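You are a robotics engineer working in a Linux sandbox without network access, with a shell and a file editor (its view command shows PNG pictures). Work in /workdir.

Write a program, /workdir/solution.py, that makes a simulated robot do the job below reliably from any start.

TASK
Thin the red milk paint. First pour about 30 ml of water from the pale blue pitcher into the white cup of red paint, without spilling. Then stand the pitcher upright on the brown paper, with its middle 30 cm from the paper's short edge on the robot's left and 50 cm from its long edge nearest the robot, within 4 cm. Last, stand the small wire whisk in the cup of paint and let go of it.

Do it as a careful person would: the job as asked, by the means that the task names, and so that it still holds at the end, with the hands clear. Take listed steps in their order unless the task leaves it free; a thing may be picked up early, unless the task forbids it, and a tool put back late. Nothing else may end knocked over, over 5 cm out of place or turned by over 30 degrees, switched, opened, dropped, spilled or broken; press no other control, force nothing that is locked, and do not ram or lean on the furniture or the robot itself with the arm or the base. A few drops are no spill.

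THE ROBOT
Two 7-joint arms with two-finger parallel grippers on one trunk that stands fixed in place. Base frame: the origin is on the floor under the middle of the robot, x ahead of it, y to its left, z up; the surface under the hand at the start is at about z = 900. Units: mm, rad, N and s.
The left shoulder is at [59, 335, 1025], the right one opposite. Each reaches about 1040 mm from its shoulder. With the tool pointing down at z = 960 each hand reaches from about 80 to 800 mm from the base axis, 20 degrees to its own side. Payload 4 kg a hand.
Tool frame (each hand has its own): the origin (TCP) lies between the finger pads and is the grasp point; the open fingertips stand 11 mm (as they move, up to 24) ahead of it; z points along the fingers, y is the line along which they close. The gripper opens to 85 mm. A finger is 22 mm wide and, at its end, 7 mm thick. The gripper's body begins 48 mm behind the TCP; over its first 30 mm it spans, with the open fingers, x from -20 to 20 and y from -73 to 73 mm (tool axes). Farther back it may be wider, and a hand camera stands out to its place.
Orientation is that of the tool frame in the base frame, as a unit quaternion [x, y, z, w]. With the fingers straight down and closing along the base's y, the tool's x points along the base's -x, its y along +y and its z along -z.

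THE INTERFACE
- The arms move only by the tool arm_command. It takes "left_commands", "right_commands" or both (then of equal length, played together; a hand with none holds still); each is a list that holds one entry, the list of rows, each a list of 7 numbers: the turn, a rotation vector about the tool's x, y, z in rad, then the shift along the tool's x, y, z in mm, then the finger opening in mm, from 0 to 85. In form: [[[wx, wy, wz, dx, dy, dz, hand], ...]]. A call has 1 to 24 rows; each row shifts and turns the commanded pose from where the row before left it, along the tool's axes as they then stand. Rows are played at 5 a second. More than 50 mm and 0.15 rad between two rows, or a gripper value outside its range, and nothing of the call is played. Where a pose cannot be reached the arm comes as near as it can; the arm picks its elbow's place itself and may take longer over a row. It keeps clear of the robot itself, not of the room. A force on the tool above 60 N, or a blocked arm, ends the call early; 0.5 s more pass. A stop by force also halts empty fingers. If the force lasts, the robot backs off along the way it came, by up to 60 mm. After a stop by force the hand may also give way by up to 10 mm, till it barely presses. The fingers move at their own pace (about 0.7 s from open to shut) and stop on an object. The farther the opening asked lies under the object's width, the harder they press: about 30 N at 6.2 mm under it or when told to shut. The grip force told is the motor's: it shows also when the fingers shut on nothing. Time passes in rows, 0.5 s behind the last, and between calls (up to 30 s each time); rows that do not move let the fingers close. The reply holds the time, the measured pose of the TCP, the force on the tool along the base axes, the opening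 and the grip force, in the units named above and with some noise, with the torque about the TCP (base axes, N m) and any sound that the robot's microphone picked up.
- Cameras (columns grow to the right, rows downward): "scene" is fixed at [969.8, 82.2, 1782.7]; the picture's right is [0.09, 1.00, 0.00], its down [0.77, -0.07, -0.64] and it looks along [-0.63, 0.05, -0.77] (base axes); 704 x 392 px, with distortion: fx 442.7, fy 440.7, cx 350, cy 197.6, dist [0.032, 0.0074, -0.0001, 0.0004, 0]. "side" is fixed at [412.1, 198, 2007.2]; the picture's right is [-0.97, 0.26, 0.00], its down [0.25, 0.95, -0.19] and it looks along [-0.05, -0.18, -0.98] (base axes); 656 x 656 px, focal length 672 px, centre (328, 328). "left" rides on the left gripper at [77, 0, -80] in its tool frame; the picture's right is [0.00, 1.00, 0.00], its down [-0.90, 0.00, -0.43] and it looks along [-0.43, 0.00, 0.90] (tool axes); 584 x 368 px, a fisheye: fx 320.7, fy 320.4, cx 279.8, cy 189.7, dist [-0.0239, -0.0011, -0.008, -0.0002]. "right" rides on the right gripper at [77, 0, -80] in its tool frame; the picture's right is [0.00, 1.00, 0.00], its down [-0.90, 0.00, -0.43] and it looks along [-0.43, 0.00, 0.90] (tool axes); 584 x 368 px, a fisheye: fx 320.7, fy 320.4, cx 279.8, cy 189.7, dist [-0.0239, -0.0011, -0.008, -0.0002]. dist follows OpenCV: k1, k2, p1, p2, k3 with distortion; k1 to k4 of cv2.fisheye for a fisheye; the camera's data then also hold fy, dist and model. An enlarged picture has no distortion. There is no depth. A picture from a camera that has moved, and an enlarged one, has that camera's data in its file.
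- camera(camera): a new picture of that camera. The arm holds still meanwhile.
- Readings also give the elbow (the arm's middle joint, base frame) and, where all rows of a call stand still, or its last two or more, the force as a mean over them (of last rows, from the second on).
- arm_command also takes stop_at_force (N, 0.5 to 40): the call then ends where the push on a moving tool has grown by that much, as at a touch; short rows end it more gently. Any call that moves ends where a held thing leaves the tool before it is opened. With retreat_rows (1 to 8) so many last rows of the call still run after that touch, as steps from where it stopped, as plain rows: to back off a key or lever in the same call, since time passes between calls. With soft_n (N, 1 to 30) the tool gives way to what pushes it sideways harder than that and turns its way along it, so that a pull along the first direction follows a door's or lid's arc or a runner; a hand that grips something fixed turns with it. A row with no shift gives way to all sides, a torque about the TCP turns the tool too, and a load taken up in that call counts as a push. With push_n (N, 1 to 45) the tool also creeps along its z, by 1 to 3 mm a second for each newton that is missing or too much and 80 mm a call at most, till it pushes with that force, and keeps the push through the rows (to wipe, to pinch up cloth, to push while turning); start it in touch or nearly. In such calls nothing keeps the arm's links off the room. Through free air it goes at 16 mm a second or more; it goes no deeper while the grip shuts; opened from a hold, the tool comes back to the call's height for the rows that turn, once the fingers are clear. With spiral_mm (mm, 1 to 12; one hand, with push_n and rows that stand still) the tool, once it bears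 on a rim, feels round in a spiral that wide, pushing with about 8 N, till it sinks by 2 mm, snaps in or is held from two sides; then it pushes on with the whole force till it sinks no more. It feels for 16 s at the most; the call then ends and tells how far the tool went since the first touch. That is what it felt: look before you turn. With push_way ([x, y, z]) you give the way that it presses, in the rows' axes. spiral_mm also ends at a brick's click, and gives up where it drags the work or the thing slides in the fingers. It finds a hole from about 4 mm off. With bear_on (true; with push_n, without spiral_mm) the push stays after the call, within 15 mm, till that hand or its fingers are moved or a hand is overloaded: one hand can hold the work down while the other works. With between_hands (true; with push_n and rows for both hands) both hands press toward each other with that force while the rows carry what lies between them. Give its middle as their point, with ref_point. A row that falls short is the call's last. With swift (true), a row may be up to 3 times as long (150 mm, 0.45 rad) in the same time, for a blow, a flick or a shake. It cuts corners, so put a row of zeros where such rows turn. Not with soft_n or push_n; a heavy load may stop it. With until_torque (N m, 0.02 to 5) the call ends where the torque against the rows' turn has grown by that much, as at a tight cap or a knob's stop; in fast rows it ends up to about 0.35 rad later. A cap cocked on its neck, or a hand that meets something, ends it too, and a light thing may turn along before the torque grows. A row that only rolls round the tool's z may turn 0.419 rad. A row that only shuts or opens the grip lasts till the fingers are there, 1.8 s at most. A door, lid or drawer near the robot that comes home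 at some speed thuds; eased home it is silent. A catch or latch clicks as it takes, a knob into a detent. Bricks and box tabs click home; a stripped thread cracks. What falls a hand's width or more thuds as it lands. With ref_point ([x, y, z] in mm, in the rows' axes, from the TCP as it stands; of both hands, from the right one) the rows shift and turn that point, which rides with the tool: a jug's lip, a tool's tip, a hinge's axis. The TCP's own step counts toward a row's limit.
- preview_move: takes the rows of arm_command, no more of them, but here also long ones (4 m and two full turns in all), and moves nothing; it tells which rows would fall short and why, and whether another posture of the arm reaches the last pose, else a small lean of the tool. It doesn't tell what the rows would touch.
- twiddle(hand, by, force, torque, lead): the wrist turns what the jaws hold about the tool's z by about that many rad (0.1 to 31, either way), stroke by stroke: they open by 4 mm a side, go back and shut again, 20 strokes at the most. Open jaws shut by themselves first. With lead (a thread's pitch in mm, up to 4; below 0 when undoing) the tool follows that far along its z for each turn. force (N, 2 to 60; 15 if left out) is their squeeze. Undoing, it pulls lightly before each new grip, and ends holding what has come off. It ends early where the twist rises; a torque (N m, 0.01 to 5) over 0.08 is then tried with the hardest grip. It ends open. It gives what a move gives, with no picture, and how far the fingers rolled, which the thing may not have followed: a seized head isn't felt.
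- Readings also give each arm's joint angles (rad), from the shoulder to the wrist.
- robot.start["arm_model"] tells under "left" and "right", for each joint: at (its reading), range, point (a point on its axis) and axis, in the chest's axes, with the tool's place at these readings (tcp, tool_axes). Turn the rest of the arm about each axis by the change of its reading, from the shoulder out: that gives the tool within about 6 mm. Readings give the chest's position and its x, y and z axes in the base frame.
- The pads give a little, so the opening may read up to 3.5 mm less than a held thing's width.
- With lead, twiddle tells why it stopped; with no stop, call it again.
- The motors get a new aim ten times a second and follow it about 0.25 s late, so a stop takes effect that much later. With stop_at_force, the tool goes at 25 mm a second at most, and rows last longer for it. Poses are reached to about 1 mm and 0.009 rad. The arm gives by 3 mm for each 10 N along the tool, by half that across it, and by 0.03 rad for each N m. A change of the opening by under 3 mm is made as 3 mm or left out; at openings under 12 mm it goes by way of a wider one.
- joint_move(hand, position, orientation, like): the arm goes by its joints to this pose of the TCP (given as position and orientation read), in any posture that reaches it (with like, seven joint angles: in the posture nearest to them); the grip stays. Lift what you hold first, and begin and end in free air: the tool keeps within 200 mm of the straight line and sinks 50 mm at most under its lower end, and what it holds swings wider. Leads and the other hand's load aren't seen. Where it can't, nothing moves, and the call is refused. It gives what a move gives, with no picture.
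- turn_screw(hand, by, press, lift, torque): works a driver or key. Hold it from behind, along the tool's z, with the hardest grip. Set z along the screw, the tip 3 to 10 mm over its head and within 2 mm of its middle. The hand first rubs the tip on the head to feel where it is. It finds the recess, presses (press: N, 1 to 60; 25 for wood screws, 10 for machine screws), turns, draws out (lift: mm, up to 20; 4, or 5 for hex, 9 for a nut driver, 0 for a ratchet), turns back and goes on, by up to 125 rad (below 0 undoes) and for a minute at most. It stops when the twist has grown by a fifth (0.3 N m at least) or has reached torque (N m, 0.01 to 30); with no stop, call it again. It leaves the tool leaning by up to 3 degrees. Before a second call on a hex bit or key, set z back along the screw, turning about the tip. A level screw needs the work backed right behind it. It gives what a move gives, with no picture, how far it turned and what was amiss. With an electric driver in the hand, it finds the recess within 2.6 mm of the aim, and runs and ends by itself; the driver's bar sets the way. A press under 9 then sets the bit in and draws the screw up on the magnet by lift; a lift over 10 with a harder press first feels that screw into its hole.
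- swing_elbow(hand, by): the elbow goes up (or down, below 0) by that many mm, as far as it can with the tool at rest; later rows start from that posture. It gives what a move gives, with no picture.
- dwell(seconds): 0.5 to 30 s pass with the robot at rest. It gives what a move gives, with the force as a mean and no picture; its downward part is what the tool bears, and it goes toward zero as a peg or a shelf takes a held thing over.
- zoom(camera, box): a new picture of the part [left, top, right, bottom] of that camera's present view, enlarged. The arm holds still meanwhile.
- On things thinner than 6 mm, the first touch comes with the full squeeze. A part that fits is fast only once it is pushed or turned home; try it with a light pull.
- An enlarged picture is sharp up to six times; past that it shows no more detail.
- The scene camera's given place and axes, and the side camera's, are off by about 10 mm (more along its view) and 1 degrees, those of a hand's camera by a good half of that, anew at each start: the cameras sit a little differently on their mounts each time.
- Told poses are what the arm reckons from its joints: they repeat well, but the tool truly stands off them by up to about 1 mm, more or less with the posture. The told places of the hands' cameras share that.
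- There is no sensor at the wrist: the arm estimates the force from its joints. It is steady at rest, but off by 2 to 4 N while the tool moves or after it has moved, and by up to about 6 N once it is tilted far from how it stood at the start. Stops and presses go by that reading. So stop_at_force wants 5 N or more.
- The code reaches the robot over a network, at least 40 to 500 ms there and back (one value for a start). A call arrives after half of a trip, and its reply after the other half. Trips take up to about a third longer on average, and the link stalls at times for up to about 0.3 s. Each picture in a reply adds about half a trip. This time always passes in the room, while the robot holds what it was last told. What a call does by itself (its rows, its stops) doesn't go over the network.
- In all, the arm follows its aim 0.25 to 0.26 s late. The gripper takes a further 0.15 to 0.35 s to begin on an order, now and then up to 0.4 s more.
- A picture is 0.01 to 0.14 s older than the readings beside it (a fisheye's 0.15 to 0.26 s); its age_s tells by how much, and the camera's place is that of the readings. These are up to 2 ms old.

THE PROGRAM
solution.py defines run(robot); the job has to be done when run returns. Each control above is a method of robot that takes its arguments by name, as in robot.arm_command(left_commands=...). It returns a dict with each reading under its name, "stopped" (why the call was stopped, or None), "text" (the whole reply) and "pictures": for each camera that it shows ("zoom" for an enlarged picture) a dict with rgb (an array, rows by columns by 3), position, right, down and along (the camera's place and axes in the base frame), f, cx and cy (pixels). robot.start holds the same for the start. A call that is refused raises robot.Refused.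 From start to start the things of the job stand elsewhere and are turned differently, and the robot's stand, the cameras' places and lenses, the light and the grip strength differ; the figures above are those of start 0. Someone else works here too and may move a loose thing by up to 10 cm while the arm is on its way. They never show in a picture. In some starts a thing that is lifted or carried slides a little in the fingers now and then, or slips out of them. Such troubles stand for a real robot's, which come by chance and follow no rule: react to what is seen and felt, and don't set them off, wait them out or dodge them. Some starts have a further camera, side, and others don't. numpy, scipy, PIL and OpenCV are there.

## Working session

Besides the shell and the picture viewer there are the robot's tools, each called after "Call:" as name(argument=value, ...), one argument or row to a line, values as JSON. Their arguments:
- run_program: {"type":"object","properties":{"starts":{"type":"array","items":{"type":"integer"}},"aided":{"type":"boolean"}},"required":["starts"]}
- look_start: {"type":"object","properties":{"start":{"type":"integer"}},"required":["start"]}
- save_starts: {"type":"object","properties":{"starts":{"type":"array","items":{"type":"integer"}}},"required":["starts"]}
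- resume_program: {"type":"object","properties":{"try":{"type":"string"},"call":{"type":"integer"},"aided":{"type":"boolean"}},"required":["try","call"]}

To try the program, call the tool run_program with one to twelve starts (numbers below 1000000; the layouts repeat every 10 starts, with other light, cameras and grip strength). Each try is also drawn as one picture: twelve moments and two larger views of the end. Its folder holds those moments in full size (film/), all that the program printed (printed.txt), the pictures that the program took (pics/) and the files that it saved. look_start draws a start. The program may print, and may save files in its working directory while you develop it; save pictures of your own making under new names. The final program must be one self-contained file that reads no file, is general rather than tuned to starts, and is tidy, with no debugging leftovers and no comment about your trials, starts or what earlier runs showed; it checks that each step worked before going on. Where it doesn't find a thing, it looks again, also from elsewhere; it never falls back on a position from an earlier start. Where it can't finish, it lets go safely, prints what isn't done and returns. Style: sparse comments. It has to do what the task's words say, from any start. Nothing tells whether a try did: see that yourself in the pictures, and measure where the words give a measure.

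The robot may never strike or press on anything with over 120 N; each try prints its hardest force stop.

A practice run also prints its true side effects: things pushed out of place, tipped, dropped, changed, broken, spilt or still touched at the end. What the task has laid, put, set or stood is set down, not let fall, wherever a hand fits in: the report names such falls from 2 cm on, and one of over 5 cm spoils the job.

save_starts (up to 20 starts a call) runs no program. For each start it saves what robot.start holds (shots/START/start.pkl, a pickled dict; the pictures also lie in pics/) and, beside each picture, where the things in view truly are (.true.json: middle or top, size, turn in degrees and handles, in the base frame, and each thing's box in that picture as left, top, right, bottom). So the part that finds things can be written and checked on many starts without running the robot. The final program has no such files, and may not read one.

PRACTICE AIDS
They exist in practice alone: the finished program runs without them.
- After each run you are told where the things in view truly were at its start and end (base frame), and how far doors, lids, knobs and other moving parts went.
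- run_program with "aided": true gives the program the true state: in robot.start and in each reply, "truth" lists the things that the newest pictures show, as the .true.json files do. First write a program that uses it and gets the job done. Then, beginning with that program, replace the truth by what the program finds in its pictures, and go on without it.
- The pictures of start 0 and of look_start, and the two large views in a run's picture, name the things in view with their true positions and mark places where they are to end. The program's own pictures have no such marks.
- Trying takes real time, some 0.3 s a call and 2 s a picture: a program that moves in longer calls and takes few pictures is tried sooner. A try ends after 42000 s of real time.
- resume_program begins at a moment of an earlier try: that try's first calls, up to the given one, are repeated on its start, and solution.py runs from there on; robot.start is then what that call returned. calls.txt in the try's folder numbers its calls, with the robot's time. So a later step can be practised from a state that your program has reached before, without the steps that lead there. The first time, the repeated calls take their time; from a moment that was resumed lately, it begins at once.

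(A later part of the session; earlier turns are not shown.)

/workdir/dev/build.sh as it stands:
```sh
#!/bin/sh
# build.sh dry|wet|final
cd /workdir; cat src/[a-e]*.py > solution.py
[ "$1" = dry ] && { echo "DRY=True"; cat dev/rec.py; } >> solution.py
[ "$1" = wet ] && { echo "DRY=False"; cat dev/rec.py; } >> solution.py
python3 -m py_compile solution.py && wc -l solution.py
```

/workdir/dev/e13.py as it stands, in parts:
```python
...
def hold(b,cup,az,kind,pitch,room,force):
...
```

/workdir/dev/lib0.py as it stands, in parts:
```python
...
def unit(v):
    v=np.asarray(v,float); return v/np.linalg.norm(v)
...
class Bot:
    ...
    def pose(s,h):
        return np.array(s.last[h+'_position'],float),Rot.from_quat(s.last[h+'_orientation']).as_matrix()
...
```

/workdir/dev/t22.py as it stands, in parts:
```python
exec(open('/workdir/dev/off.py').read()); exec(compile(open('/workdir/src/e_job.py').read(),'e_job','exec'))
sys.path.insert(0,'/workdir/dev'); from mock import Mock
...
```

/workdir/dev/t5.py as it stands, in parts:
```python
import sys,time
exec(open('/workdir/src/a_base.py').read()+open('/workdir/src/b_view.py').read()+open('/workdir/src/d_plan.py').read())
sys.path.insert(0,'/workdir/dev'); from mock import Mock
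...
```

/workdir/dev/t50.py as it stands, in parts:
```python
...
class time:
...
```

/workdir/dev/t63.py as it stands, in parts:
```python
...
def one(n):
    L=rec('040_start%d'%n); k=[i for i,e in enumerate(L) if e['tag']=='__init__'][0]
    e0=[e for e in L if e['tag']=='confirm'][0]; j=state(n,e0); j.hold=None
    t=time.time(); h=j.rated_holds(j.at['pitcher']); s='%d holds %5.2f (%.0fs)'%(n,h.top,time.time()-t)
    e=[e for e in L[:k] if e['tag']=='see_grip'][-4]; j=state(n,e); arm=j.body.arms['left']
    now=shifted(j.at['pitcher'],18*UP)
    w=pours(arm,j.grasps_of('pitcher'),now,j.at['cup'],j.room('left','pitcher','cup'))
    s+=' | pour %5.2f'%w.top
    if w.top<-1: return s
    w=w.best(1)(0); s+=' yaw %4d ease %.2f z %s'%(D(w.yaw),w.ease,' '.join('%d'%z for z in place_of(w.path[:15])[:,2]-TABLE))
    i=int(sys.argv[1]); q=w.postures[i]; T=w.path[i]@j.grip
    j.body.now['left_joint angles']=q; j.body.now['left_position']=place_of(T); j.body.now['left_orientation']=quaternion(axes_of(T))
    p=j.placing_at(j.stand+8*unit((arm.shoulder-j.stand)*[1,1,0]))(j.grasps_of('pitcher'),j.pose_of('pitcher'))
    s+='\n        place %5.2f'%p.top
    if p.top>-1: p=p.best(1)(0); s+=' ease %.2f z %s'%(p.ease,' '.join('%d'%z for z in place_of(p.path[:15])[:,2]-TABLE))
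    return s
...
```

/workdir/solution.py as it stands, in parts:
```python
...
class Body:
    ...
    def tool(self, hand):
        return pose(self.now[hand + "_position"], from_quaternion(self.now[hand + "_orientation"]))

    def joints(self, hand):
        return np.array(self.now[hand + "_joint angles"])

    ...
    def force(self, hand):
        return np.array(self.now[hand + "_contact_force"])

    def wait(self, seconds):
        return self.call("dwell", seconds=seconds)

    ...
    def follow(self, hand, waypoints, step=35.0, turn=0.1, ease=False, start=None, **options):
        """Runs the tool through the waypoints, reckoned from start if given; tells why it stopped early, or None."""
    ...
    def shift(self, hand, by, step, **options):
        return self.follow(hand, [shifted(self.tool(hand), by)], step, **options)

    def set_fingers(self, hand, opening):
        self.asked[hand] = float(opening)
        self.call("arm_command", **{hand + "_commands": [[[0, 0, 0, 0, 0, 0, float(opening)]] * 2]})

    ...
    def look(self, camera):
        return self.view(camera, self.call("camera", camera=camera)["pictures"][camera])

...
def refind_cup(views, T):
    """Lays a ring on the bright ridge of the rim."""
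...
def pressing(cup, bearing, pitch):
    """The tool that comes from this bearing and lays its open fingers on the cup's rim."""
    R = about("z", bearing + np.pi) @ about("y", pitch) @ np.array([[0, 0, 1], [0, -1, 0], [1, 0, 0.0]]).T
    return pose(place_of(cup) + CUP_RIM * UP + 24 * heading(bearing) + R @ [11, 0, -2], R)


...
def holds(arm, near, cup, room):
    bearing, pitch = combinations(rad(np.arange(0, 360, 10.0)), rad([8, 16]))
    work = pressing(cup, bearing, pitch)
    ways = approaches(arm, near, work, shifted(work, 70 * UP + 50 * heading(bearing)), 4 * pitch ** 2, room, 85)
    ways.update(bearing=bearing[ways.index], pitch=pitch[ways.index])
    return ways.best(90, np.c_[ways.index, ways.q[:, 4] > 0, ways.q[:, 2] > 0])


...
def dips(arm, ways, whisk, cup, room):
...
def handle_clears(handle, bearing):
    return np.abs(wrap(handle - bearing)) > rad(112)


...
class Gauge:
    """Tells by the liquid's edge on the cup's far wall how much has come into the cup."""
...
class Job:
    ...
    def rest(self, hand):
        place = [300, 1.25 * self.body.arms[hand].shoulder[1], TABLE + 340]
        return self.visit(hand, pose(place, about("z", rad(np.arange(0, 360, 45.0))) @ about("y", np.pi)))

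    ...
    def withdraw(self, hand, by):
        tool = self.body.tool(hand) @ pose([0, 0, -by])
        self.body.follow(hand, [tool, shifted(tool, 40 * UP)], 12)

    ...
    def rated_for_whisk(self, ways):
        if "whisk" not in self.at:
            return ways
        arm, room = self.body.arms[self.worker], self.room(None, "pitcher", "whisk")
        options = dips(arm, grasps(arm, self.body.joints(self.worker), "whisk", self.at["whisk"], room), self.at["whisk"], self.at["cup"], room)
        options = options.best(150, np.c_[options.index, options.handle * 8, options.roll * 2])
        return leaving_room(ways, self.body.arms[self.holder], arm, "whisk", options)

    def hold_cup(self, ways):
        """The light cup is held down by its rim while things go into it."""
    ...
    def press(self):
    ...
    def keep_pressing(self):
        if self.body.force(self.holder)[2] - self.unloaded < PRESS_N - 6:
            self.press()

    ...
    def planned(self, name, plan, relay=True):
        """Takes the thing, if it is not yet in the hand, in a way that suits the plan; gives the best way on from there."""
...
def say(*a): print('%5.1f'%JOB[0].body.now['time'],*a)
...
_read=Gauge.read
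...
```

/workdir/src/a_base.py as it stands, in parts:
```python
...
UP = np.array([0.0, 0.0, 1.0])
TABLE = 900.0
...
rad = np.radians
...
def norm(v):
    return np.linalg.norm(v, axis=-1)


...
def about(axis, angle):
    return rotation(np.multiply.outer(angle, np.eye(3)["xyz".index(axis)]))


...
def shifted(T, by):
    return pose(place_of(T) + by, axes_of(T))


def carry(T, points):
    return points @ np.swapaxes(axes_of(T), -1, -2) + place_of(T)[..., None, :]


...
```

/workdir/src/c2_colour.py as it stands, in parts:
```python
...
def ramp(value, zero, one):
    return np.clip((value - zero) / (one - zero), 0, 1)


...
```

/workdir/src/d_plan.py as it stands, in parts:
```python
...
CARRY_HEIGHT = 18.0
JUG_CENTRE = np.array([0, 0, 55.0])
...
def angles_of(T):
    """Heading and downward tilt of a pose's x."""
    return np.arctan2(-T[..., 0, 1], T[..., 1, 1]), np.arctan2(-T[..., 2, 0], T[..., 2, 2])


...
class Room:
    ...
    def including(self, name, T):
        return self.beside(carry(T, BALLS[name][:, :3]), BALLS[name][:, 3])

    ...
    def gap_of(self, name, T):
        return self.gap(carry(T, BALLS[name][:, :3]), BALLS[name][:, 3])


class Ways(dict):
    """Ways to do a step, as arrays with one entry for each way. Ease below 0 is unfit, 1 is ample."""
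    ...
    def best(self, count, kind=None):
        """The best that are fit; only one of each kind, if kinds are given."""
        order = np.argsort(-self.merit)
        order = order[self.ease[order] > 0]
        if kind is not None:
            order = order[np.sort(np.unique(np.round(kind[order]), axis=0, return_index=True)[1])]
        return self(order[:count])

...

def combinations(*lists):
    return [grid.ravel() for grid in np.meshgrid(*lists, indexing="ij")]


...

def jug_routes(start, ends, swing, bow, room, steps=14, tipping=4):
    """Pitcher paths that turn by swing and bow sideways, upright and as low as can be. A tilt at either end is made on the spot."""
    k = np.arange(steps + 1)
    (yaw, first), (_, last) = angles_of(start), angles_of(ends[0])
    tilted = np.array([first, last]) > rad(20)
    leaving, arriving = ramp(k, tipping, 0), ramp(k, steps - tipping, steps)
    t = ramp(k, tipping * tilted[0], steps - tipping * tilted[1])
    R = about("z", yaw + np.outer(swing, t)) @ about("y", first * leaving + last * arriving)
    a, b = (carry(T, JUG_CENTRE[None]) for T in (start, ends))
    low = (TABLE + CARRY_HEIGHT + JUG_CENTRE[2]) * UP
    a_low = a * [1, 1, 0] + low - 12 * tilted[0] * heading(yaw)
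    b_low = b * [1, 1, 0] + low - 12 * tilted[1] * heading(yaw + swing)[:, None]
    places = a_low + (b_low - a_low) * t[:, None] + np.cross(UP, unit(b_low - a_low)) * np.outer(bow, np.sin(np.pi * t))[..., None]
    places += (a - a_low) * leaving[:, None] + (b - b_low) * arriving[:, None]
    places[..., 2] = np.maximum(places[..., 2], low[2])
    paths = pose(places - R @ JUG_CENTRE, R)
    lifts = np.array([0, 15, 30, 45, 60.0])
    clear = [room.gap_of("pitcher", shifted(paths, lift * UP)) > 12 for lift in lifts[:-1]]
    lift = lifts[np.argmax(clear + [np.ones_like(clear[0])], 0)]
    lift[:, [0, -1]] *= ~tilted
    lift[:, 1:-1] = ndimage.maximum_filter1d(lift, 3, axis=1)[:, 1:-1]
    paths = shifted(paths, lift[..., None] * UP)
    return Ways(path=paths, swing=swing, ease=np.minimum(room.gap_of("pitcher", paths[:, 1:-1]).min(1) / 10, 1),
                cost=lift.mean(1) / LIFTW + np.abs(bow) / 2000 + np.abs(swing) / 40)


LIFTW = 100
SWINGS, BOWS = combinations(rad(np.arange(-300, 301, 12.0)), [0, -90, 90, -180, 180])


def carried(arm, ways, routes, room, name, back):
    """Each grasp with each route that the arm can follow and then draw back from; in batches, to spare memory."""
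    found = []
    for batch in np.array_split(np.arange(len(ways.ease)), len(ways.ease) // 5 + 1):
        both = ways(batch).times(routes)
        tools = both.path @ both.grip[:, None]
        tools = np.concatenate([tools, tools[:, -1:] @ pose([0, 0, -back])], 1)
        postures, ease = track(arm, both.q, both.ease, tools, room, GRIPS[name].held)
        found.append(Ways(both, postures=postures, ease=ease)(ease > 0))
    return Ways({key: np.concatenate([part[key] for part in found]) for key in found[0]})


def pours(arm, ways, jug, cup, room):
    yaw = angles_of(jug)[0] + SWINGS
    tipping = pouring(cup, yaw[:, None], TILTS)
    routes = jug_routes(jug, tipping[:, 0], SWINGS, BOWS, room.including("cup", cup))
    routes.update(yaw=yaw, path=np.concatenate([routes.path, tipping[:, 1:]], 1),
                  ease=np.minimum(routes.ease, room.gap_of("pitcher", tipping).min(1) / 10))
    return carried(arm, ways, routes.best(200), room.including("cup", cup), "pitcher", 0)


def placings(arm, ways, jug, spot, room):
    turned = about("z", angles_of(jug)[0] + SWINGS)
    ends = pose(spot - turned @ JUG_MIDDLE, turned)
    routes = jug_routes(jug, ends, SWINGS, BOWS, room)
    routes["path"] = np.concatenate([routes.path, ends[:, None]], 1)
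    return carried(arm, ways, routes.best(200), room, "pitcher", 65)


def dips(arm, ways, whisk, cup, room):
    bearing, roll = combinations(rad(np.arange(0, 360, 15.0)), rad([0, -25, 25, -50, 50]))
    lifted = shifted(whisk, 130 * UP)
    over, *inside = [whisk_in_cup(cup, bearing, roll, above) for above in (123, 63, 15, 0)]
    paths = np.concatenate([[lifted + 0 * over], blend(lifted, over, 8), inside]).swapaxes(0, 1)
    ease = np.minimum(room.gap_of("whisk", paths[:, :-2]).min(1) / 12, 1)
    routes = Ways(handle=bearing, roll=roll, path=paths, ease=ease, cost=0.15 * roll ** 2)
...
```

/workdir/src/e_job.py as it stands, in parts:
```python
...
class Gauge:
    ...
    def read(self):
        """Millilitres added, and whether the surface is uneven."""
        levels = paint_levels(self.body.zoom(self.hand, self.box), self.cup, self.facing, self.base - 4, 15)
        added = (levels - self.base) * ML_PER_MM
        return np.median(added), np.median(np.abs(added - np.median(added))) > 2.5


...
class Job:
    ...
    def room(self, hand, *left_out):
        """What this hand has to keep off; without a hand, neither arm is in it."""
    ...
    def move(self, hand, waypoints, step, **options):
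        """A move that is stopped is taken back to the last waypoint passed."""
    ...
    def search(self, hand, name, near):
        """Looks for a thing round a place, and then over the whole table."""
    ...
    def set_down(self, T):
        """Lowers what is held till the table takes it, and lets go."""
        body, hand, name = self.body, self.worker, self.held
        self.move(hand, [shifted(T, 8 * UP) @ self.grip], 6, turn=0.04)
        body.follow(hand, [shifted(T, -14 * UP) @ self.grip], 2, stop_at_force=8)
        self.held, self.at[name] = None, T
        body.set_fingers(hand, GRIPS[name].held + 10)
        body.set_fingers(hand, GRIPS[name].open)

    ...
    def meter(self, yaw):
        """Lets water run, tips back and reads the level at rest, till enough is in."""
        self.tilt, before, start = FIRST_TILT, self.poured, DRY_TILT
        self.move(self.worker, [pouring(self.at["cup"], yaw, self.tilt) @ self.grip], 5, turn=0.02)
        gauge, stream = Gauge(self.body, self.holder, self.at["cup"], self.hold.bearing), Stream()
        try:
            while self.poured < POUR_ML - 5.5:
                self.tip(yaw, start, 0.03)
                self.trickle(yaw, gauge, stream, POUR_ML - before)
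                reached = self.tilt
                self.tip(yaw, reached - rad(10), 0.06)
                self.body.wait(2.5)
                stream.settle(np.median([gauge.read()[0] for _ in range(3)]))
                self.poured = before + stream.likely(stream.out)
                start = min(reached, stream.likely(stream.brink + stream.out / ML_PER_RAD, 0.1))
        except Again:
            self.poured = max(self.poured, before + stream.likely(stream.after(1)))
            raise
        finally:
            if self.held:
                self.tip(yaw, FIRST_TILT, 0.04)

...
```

```bash
cd /workdir && cp old/src7/d_plan.py src/d_plan.py && python3 - <<'E'
p='src/d_plan.py'; s=open(p).read()
a=s.index("def jug_routes"); b=s.index("def carried")
new='''SWINGS, BOWS = combinations(rad(np.arange(-300, 301, 12.0)), [0, -90, 90, -180, 180])


def jug_routes(start, ends, room, steps=14):
    """Pitcher paths to the ends, one for each swing and bow, as low as can be and upright after or till a share of the way."""
    t = np.arange(steps + 1) / steps
    (yaw, first), (_, last) = angles_of(start), angles_of(ends[0])
    tilted = np.array([first, last]) > rad(20)
    index, share = combinations(np.arange(len(ends)), [0.2, 0.36, 0.55] if tilted.any() else [0.36])
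    swing, bow, full = SWINGS[index], BOWS[index], np.maximum(share - 0.35, 0)
    leaving, arriving = (ramp(part, share[:, None], full[:, None]) for part in (t, 1 - t))
    R = about("z", yaw + np.outer(swing, np.minimum(t / 0.9, 1))) @ about("y", first * leaving + last * arriving)
    a, b = carry(start, JUG_CENTRE[None]), carry(ends[index], JUG_CENTRE[None])
    places = a + (b - a) * t[:, None] + np.cross(UP, unit(b - a)) * np.outer(bow, np.sin(np.pi * t))[..., None]
    low = TABLE + CARRY_HEIGHT + JUG_CENTRE[2]
    places[..., 2] = low + np.maximum(a[..., 2] - low, 0) * leaving + np.maximum(b[..., 2] - low, 0) * arriving
    paths = pose(places - R @ JUG_CENTRE, R)
    lifts = np.array([0, 15, 30, 45, 60.0])
    clear = [room.gap_of("pitcher", shifted(paths, lift * UP)) > 12 for lift in lifts[:-1]]
    lift = lifts[np.argmax(clear + [np.ones_like(clear[0])], 0)]
    lift[:, [0, -1]] *= ~tilted
    lift[:, 1:-1] = ndimage.maximum_filter1d(lift, 3, axis=1)[:, 1:-1]
    paths = shifted(paths, lift[..., None] * UP)
    height = (places[..., 2] - low + lift).mean(1)
    return Ways(path=paths, end=index, share=share, ease=np.minimum(room.gap_of("pitcher", paths[:, 1:-1]).min(1) / 10, 1),
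                cost=height / HW + np.abs(bow) / 2000 + np.abs(swing) / 40)


HW = 120


def some_of_each(routes):
    """The best routes, and among them enough that stay tilted for long, which asks the least of the arm's reach."""
    parts = [routes(routes.share == share).best(200 if share == routes.share.max() else 60) for share in np.unique(routes.share)]
    return joined(parts)


'''
s=s[:a]+new+s[b:]
s=s.replace('''    return Ways({key: np.concatenate([part[key] for part in found]) for key in found[0]})
''','''    return joined(found)
''')
s=s.replace('''def combinations(*lists):''','''def joined(parts):
    return Ways({key: np.concatenate([part[key] for part in parts]) for key in parts[0]})


def combinations(*lists):''')
s=s.replace('''    routes = jug_routes(jug, tipping[:, 0], SWINGS, BOWS, room.including("cup", cup))
    routes.update(yaw=yaw, path=np.concatenate([routes.path, tipping[:, 1:]], 1),
                  ease=np.minimum(routes.ease, room.gap_of("pitcher", tipping).min(1) / 10))
    return carried(arm, ways, routes.best(200), room''','''    routes = jug_routes(jug, tipping[:, 0], room.including("cup", cup))
    routes.update(yaw=yaw[routes.end], path=np.concatenate([routes.path, tipping[routes.end, 1:]], 1),
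                  ease=np.minimum(routes.ease, room.gap_of("pitcher", tipping).min(1)[routes.end] / 10))
    return carried(arm, ways, some_of_each(routes), room''')
s=s.replace('''    routes = jug_routes(jug, ends, SWINGS, BOWS, room)
    routes["path"] = np.concatenate([routes.path, ends[:, None]], 1)
    return carried(arm, ways, routes.best(200), room''','''    routes = jug_routes(jug, ends, room)
    routes["path"] = np.concatenate([routes.path, ends[routes.end, None]], 1)
    return carried(arm, ways, some_of_each(routes), room''')
open(p,'w').write(s)
E
sed -i "s/s+=' yaw %4d ease %.2f z %s'%(D(w.yaw),w.ease,/s+=' yaw %4d sh %.2f ease %.2f z %s'%(D(w.yaw),w.share,w.ease,/; s/s+=' ease %.2f z %s'%(p.ease,/s+=' sh %.2f ease %.2f z %s'%(p.share,p.ease,/" dev/t63.py; time python3 dev/t63.py 14
```

```text
150 holds  0.15 (8s) | pour  0.54 yaw -178 sh 0.36 ease 0.68 z 18 18 18 33 33 63 63 63 63 63 73 39 51 64 76
        place  0.49 sh 0.55 ease 0.50 z 76 76 76 73 60 47 35 39 33 33 33 33 33 33 18
151 holds  0.29 (9s) | pour  0.63 yaw -164 sh 0.36 ease 0.65 z 18 18 18 18 18 18 18 18 18 18 28 39 51 64 76
        place  0.55 sh 0.55 ease 1.00 z 76 91 91 88 90 77 80 69 63 63 63 63 48 33 33
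152 holds  0.34 (8s) | pour  0.78 yaw -153 sh 0.36 ease 0.92 z 18 33 33 33 33 18 18 18 18 18 28 39 51 64 76
        place  0.77 sh 0.55 ease 1.00 z 76 76 76 73 60 47 50 39 33 33 33 33 33 33 33
153 holds -0.45 (7s) | pour  0.48 yaw   -4 sh 0.55 ease 0.73 z 18 18 18 33 48 63 63 69 80 92 90 103 106 106 76
        place  0.39 sh 0.55 ease 0.73 z 76 91 91 88 75 92 80 69 63 63 63 63 63 48 18
154 holds  0.06 (9s) | pour  0.76 yaw -177 sh 0.55 ease 1.00 z 18 18 18 33 33 48 48 54 65 47 60 73 76 76 76
        place  0.58 sh 0.55 ease 1.00 z 76 76 91 88 75 62 65 69 63 63 63 63 63 33 18
155 holds -0.04 (8s) | pour  0.81 yaw -177 sh 0.20 ease 0.76 z 18 18 18 18 18 18 18 18 18 18 18 18 32 52 76
        place  0.89 sh 0.20 ease 1.00 z 76 52 32 18 18 18 18 33 33 33 33 33 33 33 18
156 holds -0.18 (5s) | pour  0.59 yaw    3 sh 0.55 ease 0.92 z 18 18 18 33 63 63 63 69 65 77 90 103 106 106 76
        place  0.52 sh 0.55 ease 0.91 z 76 91 91 88 75 77 65 69 63 63 63 63 63 48 18
157 holds -0.42 (7s) | pour  0.33 yaw   34 sh 0.55 ease 0.71 z 18 18 18 48 63 63 63 69 95 107 120 133 136 136 76
        place -2.00
158 holds -0.86 (6s) | pour  0.35 yaw   13 sh 0.55 ease 0.70 z 18 18 33 63 63 63 63 69 80 92 105 118 121 106 76
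        place  0.53 sh 0.36 ease 1.00 z 76 109 96 84 73 63 63 63 63 63 63 63 63 63 18
159 holds  0.37 (8s) | pour  0.84 yaw -157 sh 0.20 ease 1.00 z 18 18 18 18 18 33 33 33 33 33 33 33 47 52 76
        place  0.83 sh 0.55 ease 1.00 z 76 76 76 73 60 47 35 24 18 18 18 18 18 18 18
real	0m58.105s
user	1m34.253s
sys	0m3.932s
```

```bash
cd /workdir && cp old/src7/d_plan.py src/d_plan.py && cat > dev/t64.py <<'E'
import glob,re,numpy as np,os
A=[]
for d in sorted(glob.glob('/workdir/runs/03[4-8]*')+glob.glob('/workdir/runs/04*')):
    s=[];big=False
    for l in open(d+'/out.txt'):
        m=re.search(r'grip .*sh \[\s*(\d+).*turn \[(.*)\] mm ([\d.]+) open ([\d.]+)',l)
        if m:
            t=np.linalg.norm([float(x) for x in m[2].split()]); mm=float(m[3]); A.append((mm,t)); s.append('%.0f/%.0f'%(mm,t)); big|=mm>5.5 or t>6
        elif 'base' in l: s.append('POUR')
        elif 'set down' in l: s.append('|')
        elif 'left the tool' in l and 'row 1 ' not in l and 'row 2 ' not in l: s.append('OUT')
    if big: print(os.path.basename(d)[9:],*s)
A=np.array(A); print(len(A),np.histogram(A[:,0],[0,2,3,4,5,6,7,8,10,12,99])[0],np.histogram(A[:,1],[0,2,3,4,5,6,7,8,10,12,99])[0])
E
python3 dev/t64.py
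```

```text
120 1/1 1/1 0/1 1/1 POUR 7/2 7/2 7/2 |
124 2/2 1/2 7/2 6/2 POUR 13/7 18/9 OUT 22/2 | 3/1 3/1 3/1 2/1 |
129 2/2 2/1 3/2 4/3 POUR 5/2 11/5 12/5 |
131 2/1 34/4 | 2/0 4/1 6/1 4/1 POUR 7/2 8/2 8/2 |
133 3/1 4/2 12/2 |
136 2/1 1/1 2/1 2/1 | 3/2 2/3 6/4 6/4 POUR 9/5 4/2 3/2 |
200 1/1 6/2 6/2 7/2 POUR POUR POUR POUR POUR POUR
201 0/1 1/1 7/3 6/3 POUR POUR POUR POUR POUR POUR OUT
229 4/1 6/1 5/1 4/1 POUR POUR POUR POUR POUR POUR
140 2/1 5/2 6/2 10/4
141 3/1 3/1 2/1 2/1 POUR 6/3 6/3 5/2 |
142 1/1 3/1 1/1 1/1 POUR 2/1 5/2 7/2 |
144 6/1 3/2 3/2 4/2 POUR 16/2 16/2 16/1 |
145 3/4 2/4 3/4 4/4 POUR 3/4 1/5 8/2 |
146 1/1 1/1 0/1 1/1 | 4/2 3/1 4/2 4/2 POUR 4/2 4/2 9/1 |
148 2/2 2/2 24/2 | 2/2 3/5 3/5 3/5 POUR 9/11 OUT 2/2 2/2 2/2 2/2 |
149 1/1 1/1 12/2
150 4/2 3/2 4/2 3/1 POUR 13/6 OUT
153 2/1 1/1 1/1 1/1 | 15/2 | 2/1 2/2 2/2 2/2 POUR 5/4 2/2 0/1 |
155 4/1 9/1 12/1 | 2/1 4/2 3/2 3/1 POUR 2/5 1/5 2/4 |
156 3/1 2/1 2/2 2/2 | 2/1 3/3 6/3 6/3 POUR 1/5 4/6 4/6 |
158 2/2 7/5 7/5 8/5 | 2/1 2/3 2/3 2/3 POUR 2/4 4/5 5/5 |
159 1/1 2/2 2/2 2/2 POUR 3/3 7/7 7/7 |
402 [164  96  59  28  10  17   7   5   3  13] [259  86  17  24   9   4   1   1   1   0]
```

```bash
cd /workdir && python3 - <<'E'
p='src/e_job.py'; s=open(p).read()
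s=s.replace("self.move(hand, [shifted(T, 8 * UP) @ self.grip], 6, turn=0.04)","self.move(hand, [shifted(T, 8 * UP) @ self.grip], 12, turn=0.08)")
s=s.replace("POUR_ML - 5.5","POUR_ML - 5")
open(p,'w').write(s)
E
cat dev/x5.py dev/xb.sh; grep -h -E "real" runs/039_start301/out.txt | cut -c1-110 | head -40
```

```text
def amount(g): return '%.1f'%np.mean([_read(g)[0] for _ in range(2)])
class Lap:
    def __init__(s,b): s.b=b; s.o=[]; s.t=time.time(); s.s=b.now['time']
    def __call__(s,tag):
        s.o.append('%s %.0f/%.1f'%(tag,time.time()-s.t,s.b.now['time']-s.s)); s.t=time.time(); s.s=s.b.now['time']
def cupnow(j):
    j.body.look(j.holder); c=TRUTH['paint cup']; return c['centre'][:2],c['yaw'],c['tilt']
def pour(j):
    import os
    b=j.body; n=int(os.getcwd().split('start')[-1]); h=j.holder; v=n//10
    ways=j.rated_for_whisk(holds(b.arms[h],b.joints(h),j.at['cup'],j.room(None,'cup')))
    j.rest(j.worker); j.hold_cup(ways)
    def plan(ways,whisk):
        ways=dips(b.arms['left'],ways,whisk,j.at['cup'],j.room('left','whisk')); return ways(handle_clears(ways.handle,j.hold.bearing))
    way=j.planned('whisk',plan); j.move('left',way.path[:-2]@j.grip,22)
    g=Gauge(b,h,j.at['cup'],j.hold.bearing); say('X start',amount(g),cupnow(j))
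    for k in range(3):
        step=[9,4,18][(k+v)%3]; lap=Lap(b)
        j.move('left',way.path[-2:]@j.grip,step,turn=.03*step/9); lap('dip%d'%step)
        for _ in range(3): b.wait(1.5); lap('w')
        a=amount(g)
        if k<2:
            lap=[lap,Lap(b)]; j.move('left',way.path[[-2,-3]]@j.grip,9,turn=.03); lap[1]('out'); b.wait(4); lap[1]('w'); say('X',*lap[0].o,'ml',a,'|',*lap[1].o,'ml',amount(g))
        else: say('X',*lap.o,'ml',a)
    lap=Lap(b); j.held=None; b.set_fingers('left',25); lap('open'); b.follow('left',[b.tool('left')@pose([0,0,-40])],12); lap('back'); b.wait(3); lap('w'); say('X',*lap.o,'ml',amount(g),cupnow(j))
    j.withdraw('left',30)
    for k in range(4):
        step=[.5,3,1.2,6][(k+v)%4]; lap=Lap(b); z=b.tool(h)
        b.shift(h,12*UP,step); lap('ease%.1f'%step); b.shift(h,8*UP,4); lap('up')
        for _ in range(2): b.wait(1.5); lap('w')
        c=cupnow(j); say('X',*lap.o,c)
        if c[2]>5 or k==3: break
        T=refind_cup([b.look(h)],j.at['cup'])
        if T is not None: j.at['cup']=T
        lap=Lap(b); j.move(h,[shifted(pressing(j.at['cup'],j.hold.bearing,j.hold.pitch),4*UP)],6); b.wait(.5); j.unloaded=b.force(h)[2]; j.press(); lap('press'); b.wait(3); lap('w'); say('X',*lap.o)
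Job.pour=pour
Job.stand_jug=lambda s:None
Job.stand_whisk=lambda s:None
Job.clear_off=lambda s:None
#!/bin/sh
# xb.sh layout experiment.py variants
cd /workdir; cat src/[a-e]*.py dev/x0.py $2 > solution.py
python - "$1" >> solution.py <<'P'
import pickle,sys,zlib,base64,numpy as np
at,stand,H=pickle.load(open('/workdir/dev/rooms2.pkl','rb'))[100+int(sys.argv[1])]
print('AT=',{k:v.tolist() for k,v in at.items()}); print('STAND=',stand.tolist()); print('HMAP=',base64.b64encode(zlib.compress(H.astype(np.uint8).tobytes())))
P
python dev/mkvar.py "$3" >> solution.py; python -m py_compile solution.py
254.1 end real 23.5 min
```

```bash
cd /workdir && cat > dev/x6.py <<'E'

def amount(g): return '%.1f'%np.mean([_read(g)[0] for _ in range(2)])
def cupnow(j):
    j.body.look(j.holder); c=TRUTH['paint cup']; return c['centre'][:2],c['yaw'],c['tilt']
def pour(j):
    import os
    b=j.body; n=int(os.getcwd().split('start')[-1]); h=j.holder; v=(n//10)%4
    ways=j.rated_for_whisk(holds(b.arms[h],b.joints(h),j.at['cup'],j.room(None,'cup')))
    j.rest(j.worker); j.hold_cup(ways)
    def plan(ways,whisk):
        ways=dips(b.arms['left'],ways,whisk,j.at['cup'],j.room('left','whisk')); return ways(handle_clears(ways.handle,j.hold.bearing))
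    if v:
        way=j.planned('whisk',plan); j.move('left',way.path[:-2]@j.grip,22)
    g=Gauge(b,h,j.at['cup'],j.hold.bearing); say('X mode',v,amount(g),cupnow(j))
    if v in(1,2):
        for k in range(8):
            t=time.time(); j.keep_pressing()
            j.move('left',way.path[[-2,-1] if v==1 else [-2]]@j.grip,16,turn=.04); b.wait(1.5); t1=time.time()
            j.move('left',way.path[[-2,-3] if v==1 else [-3]]@j.grip,12,turn=.04); b.wait(2.5)
            say('X %.0f %.0f'%(t1-t,time.time()-t1),amount(g))
        return
    if v==3:
        j.move('left',way.path[-2:]@j.grip,16,turn=.04)
        j.held=None; b.set_fingers('left',25); b.follow('left',[b.tool('left')@pose([0,0,-40])],12); j.withdraw('left',30); say('X in',amount(g))
    for k in range(8):
        t=time.time(); b.shift(h,20*UP,4); b.wait(1.5); t1=time.time()
        c=cupnow(j)
        if c[2]>5: break
        T=refind_cup([b.look(h)],j.at['cup'])
        if T is not None: j.at['cup']=T
        t2=time.time(); j.move(h,[shifted(pressing(j.at['cup'],j.hold.bearing,j.hold.pitch),4*UP)],6); b.wait(.5); j.unloaded=b.force(h)[2]; j.press(); b.wait(1.5)
        say('X %.0f %.0f'%(t1-t,time.time()-t2),amount(g),c)
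Job.pour=pour
Job.stand_jug=lambda s:None
Job.stand_whisk=lambda s:None
Job.clear_off=lambda s:None
E
sh dev/build.sh wet; cat dev/x6.py >> solution.py; python3 -m py_compile solution.py
```

```text
1715 solution.py
```

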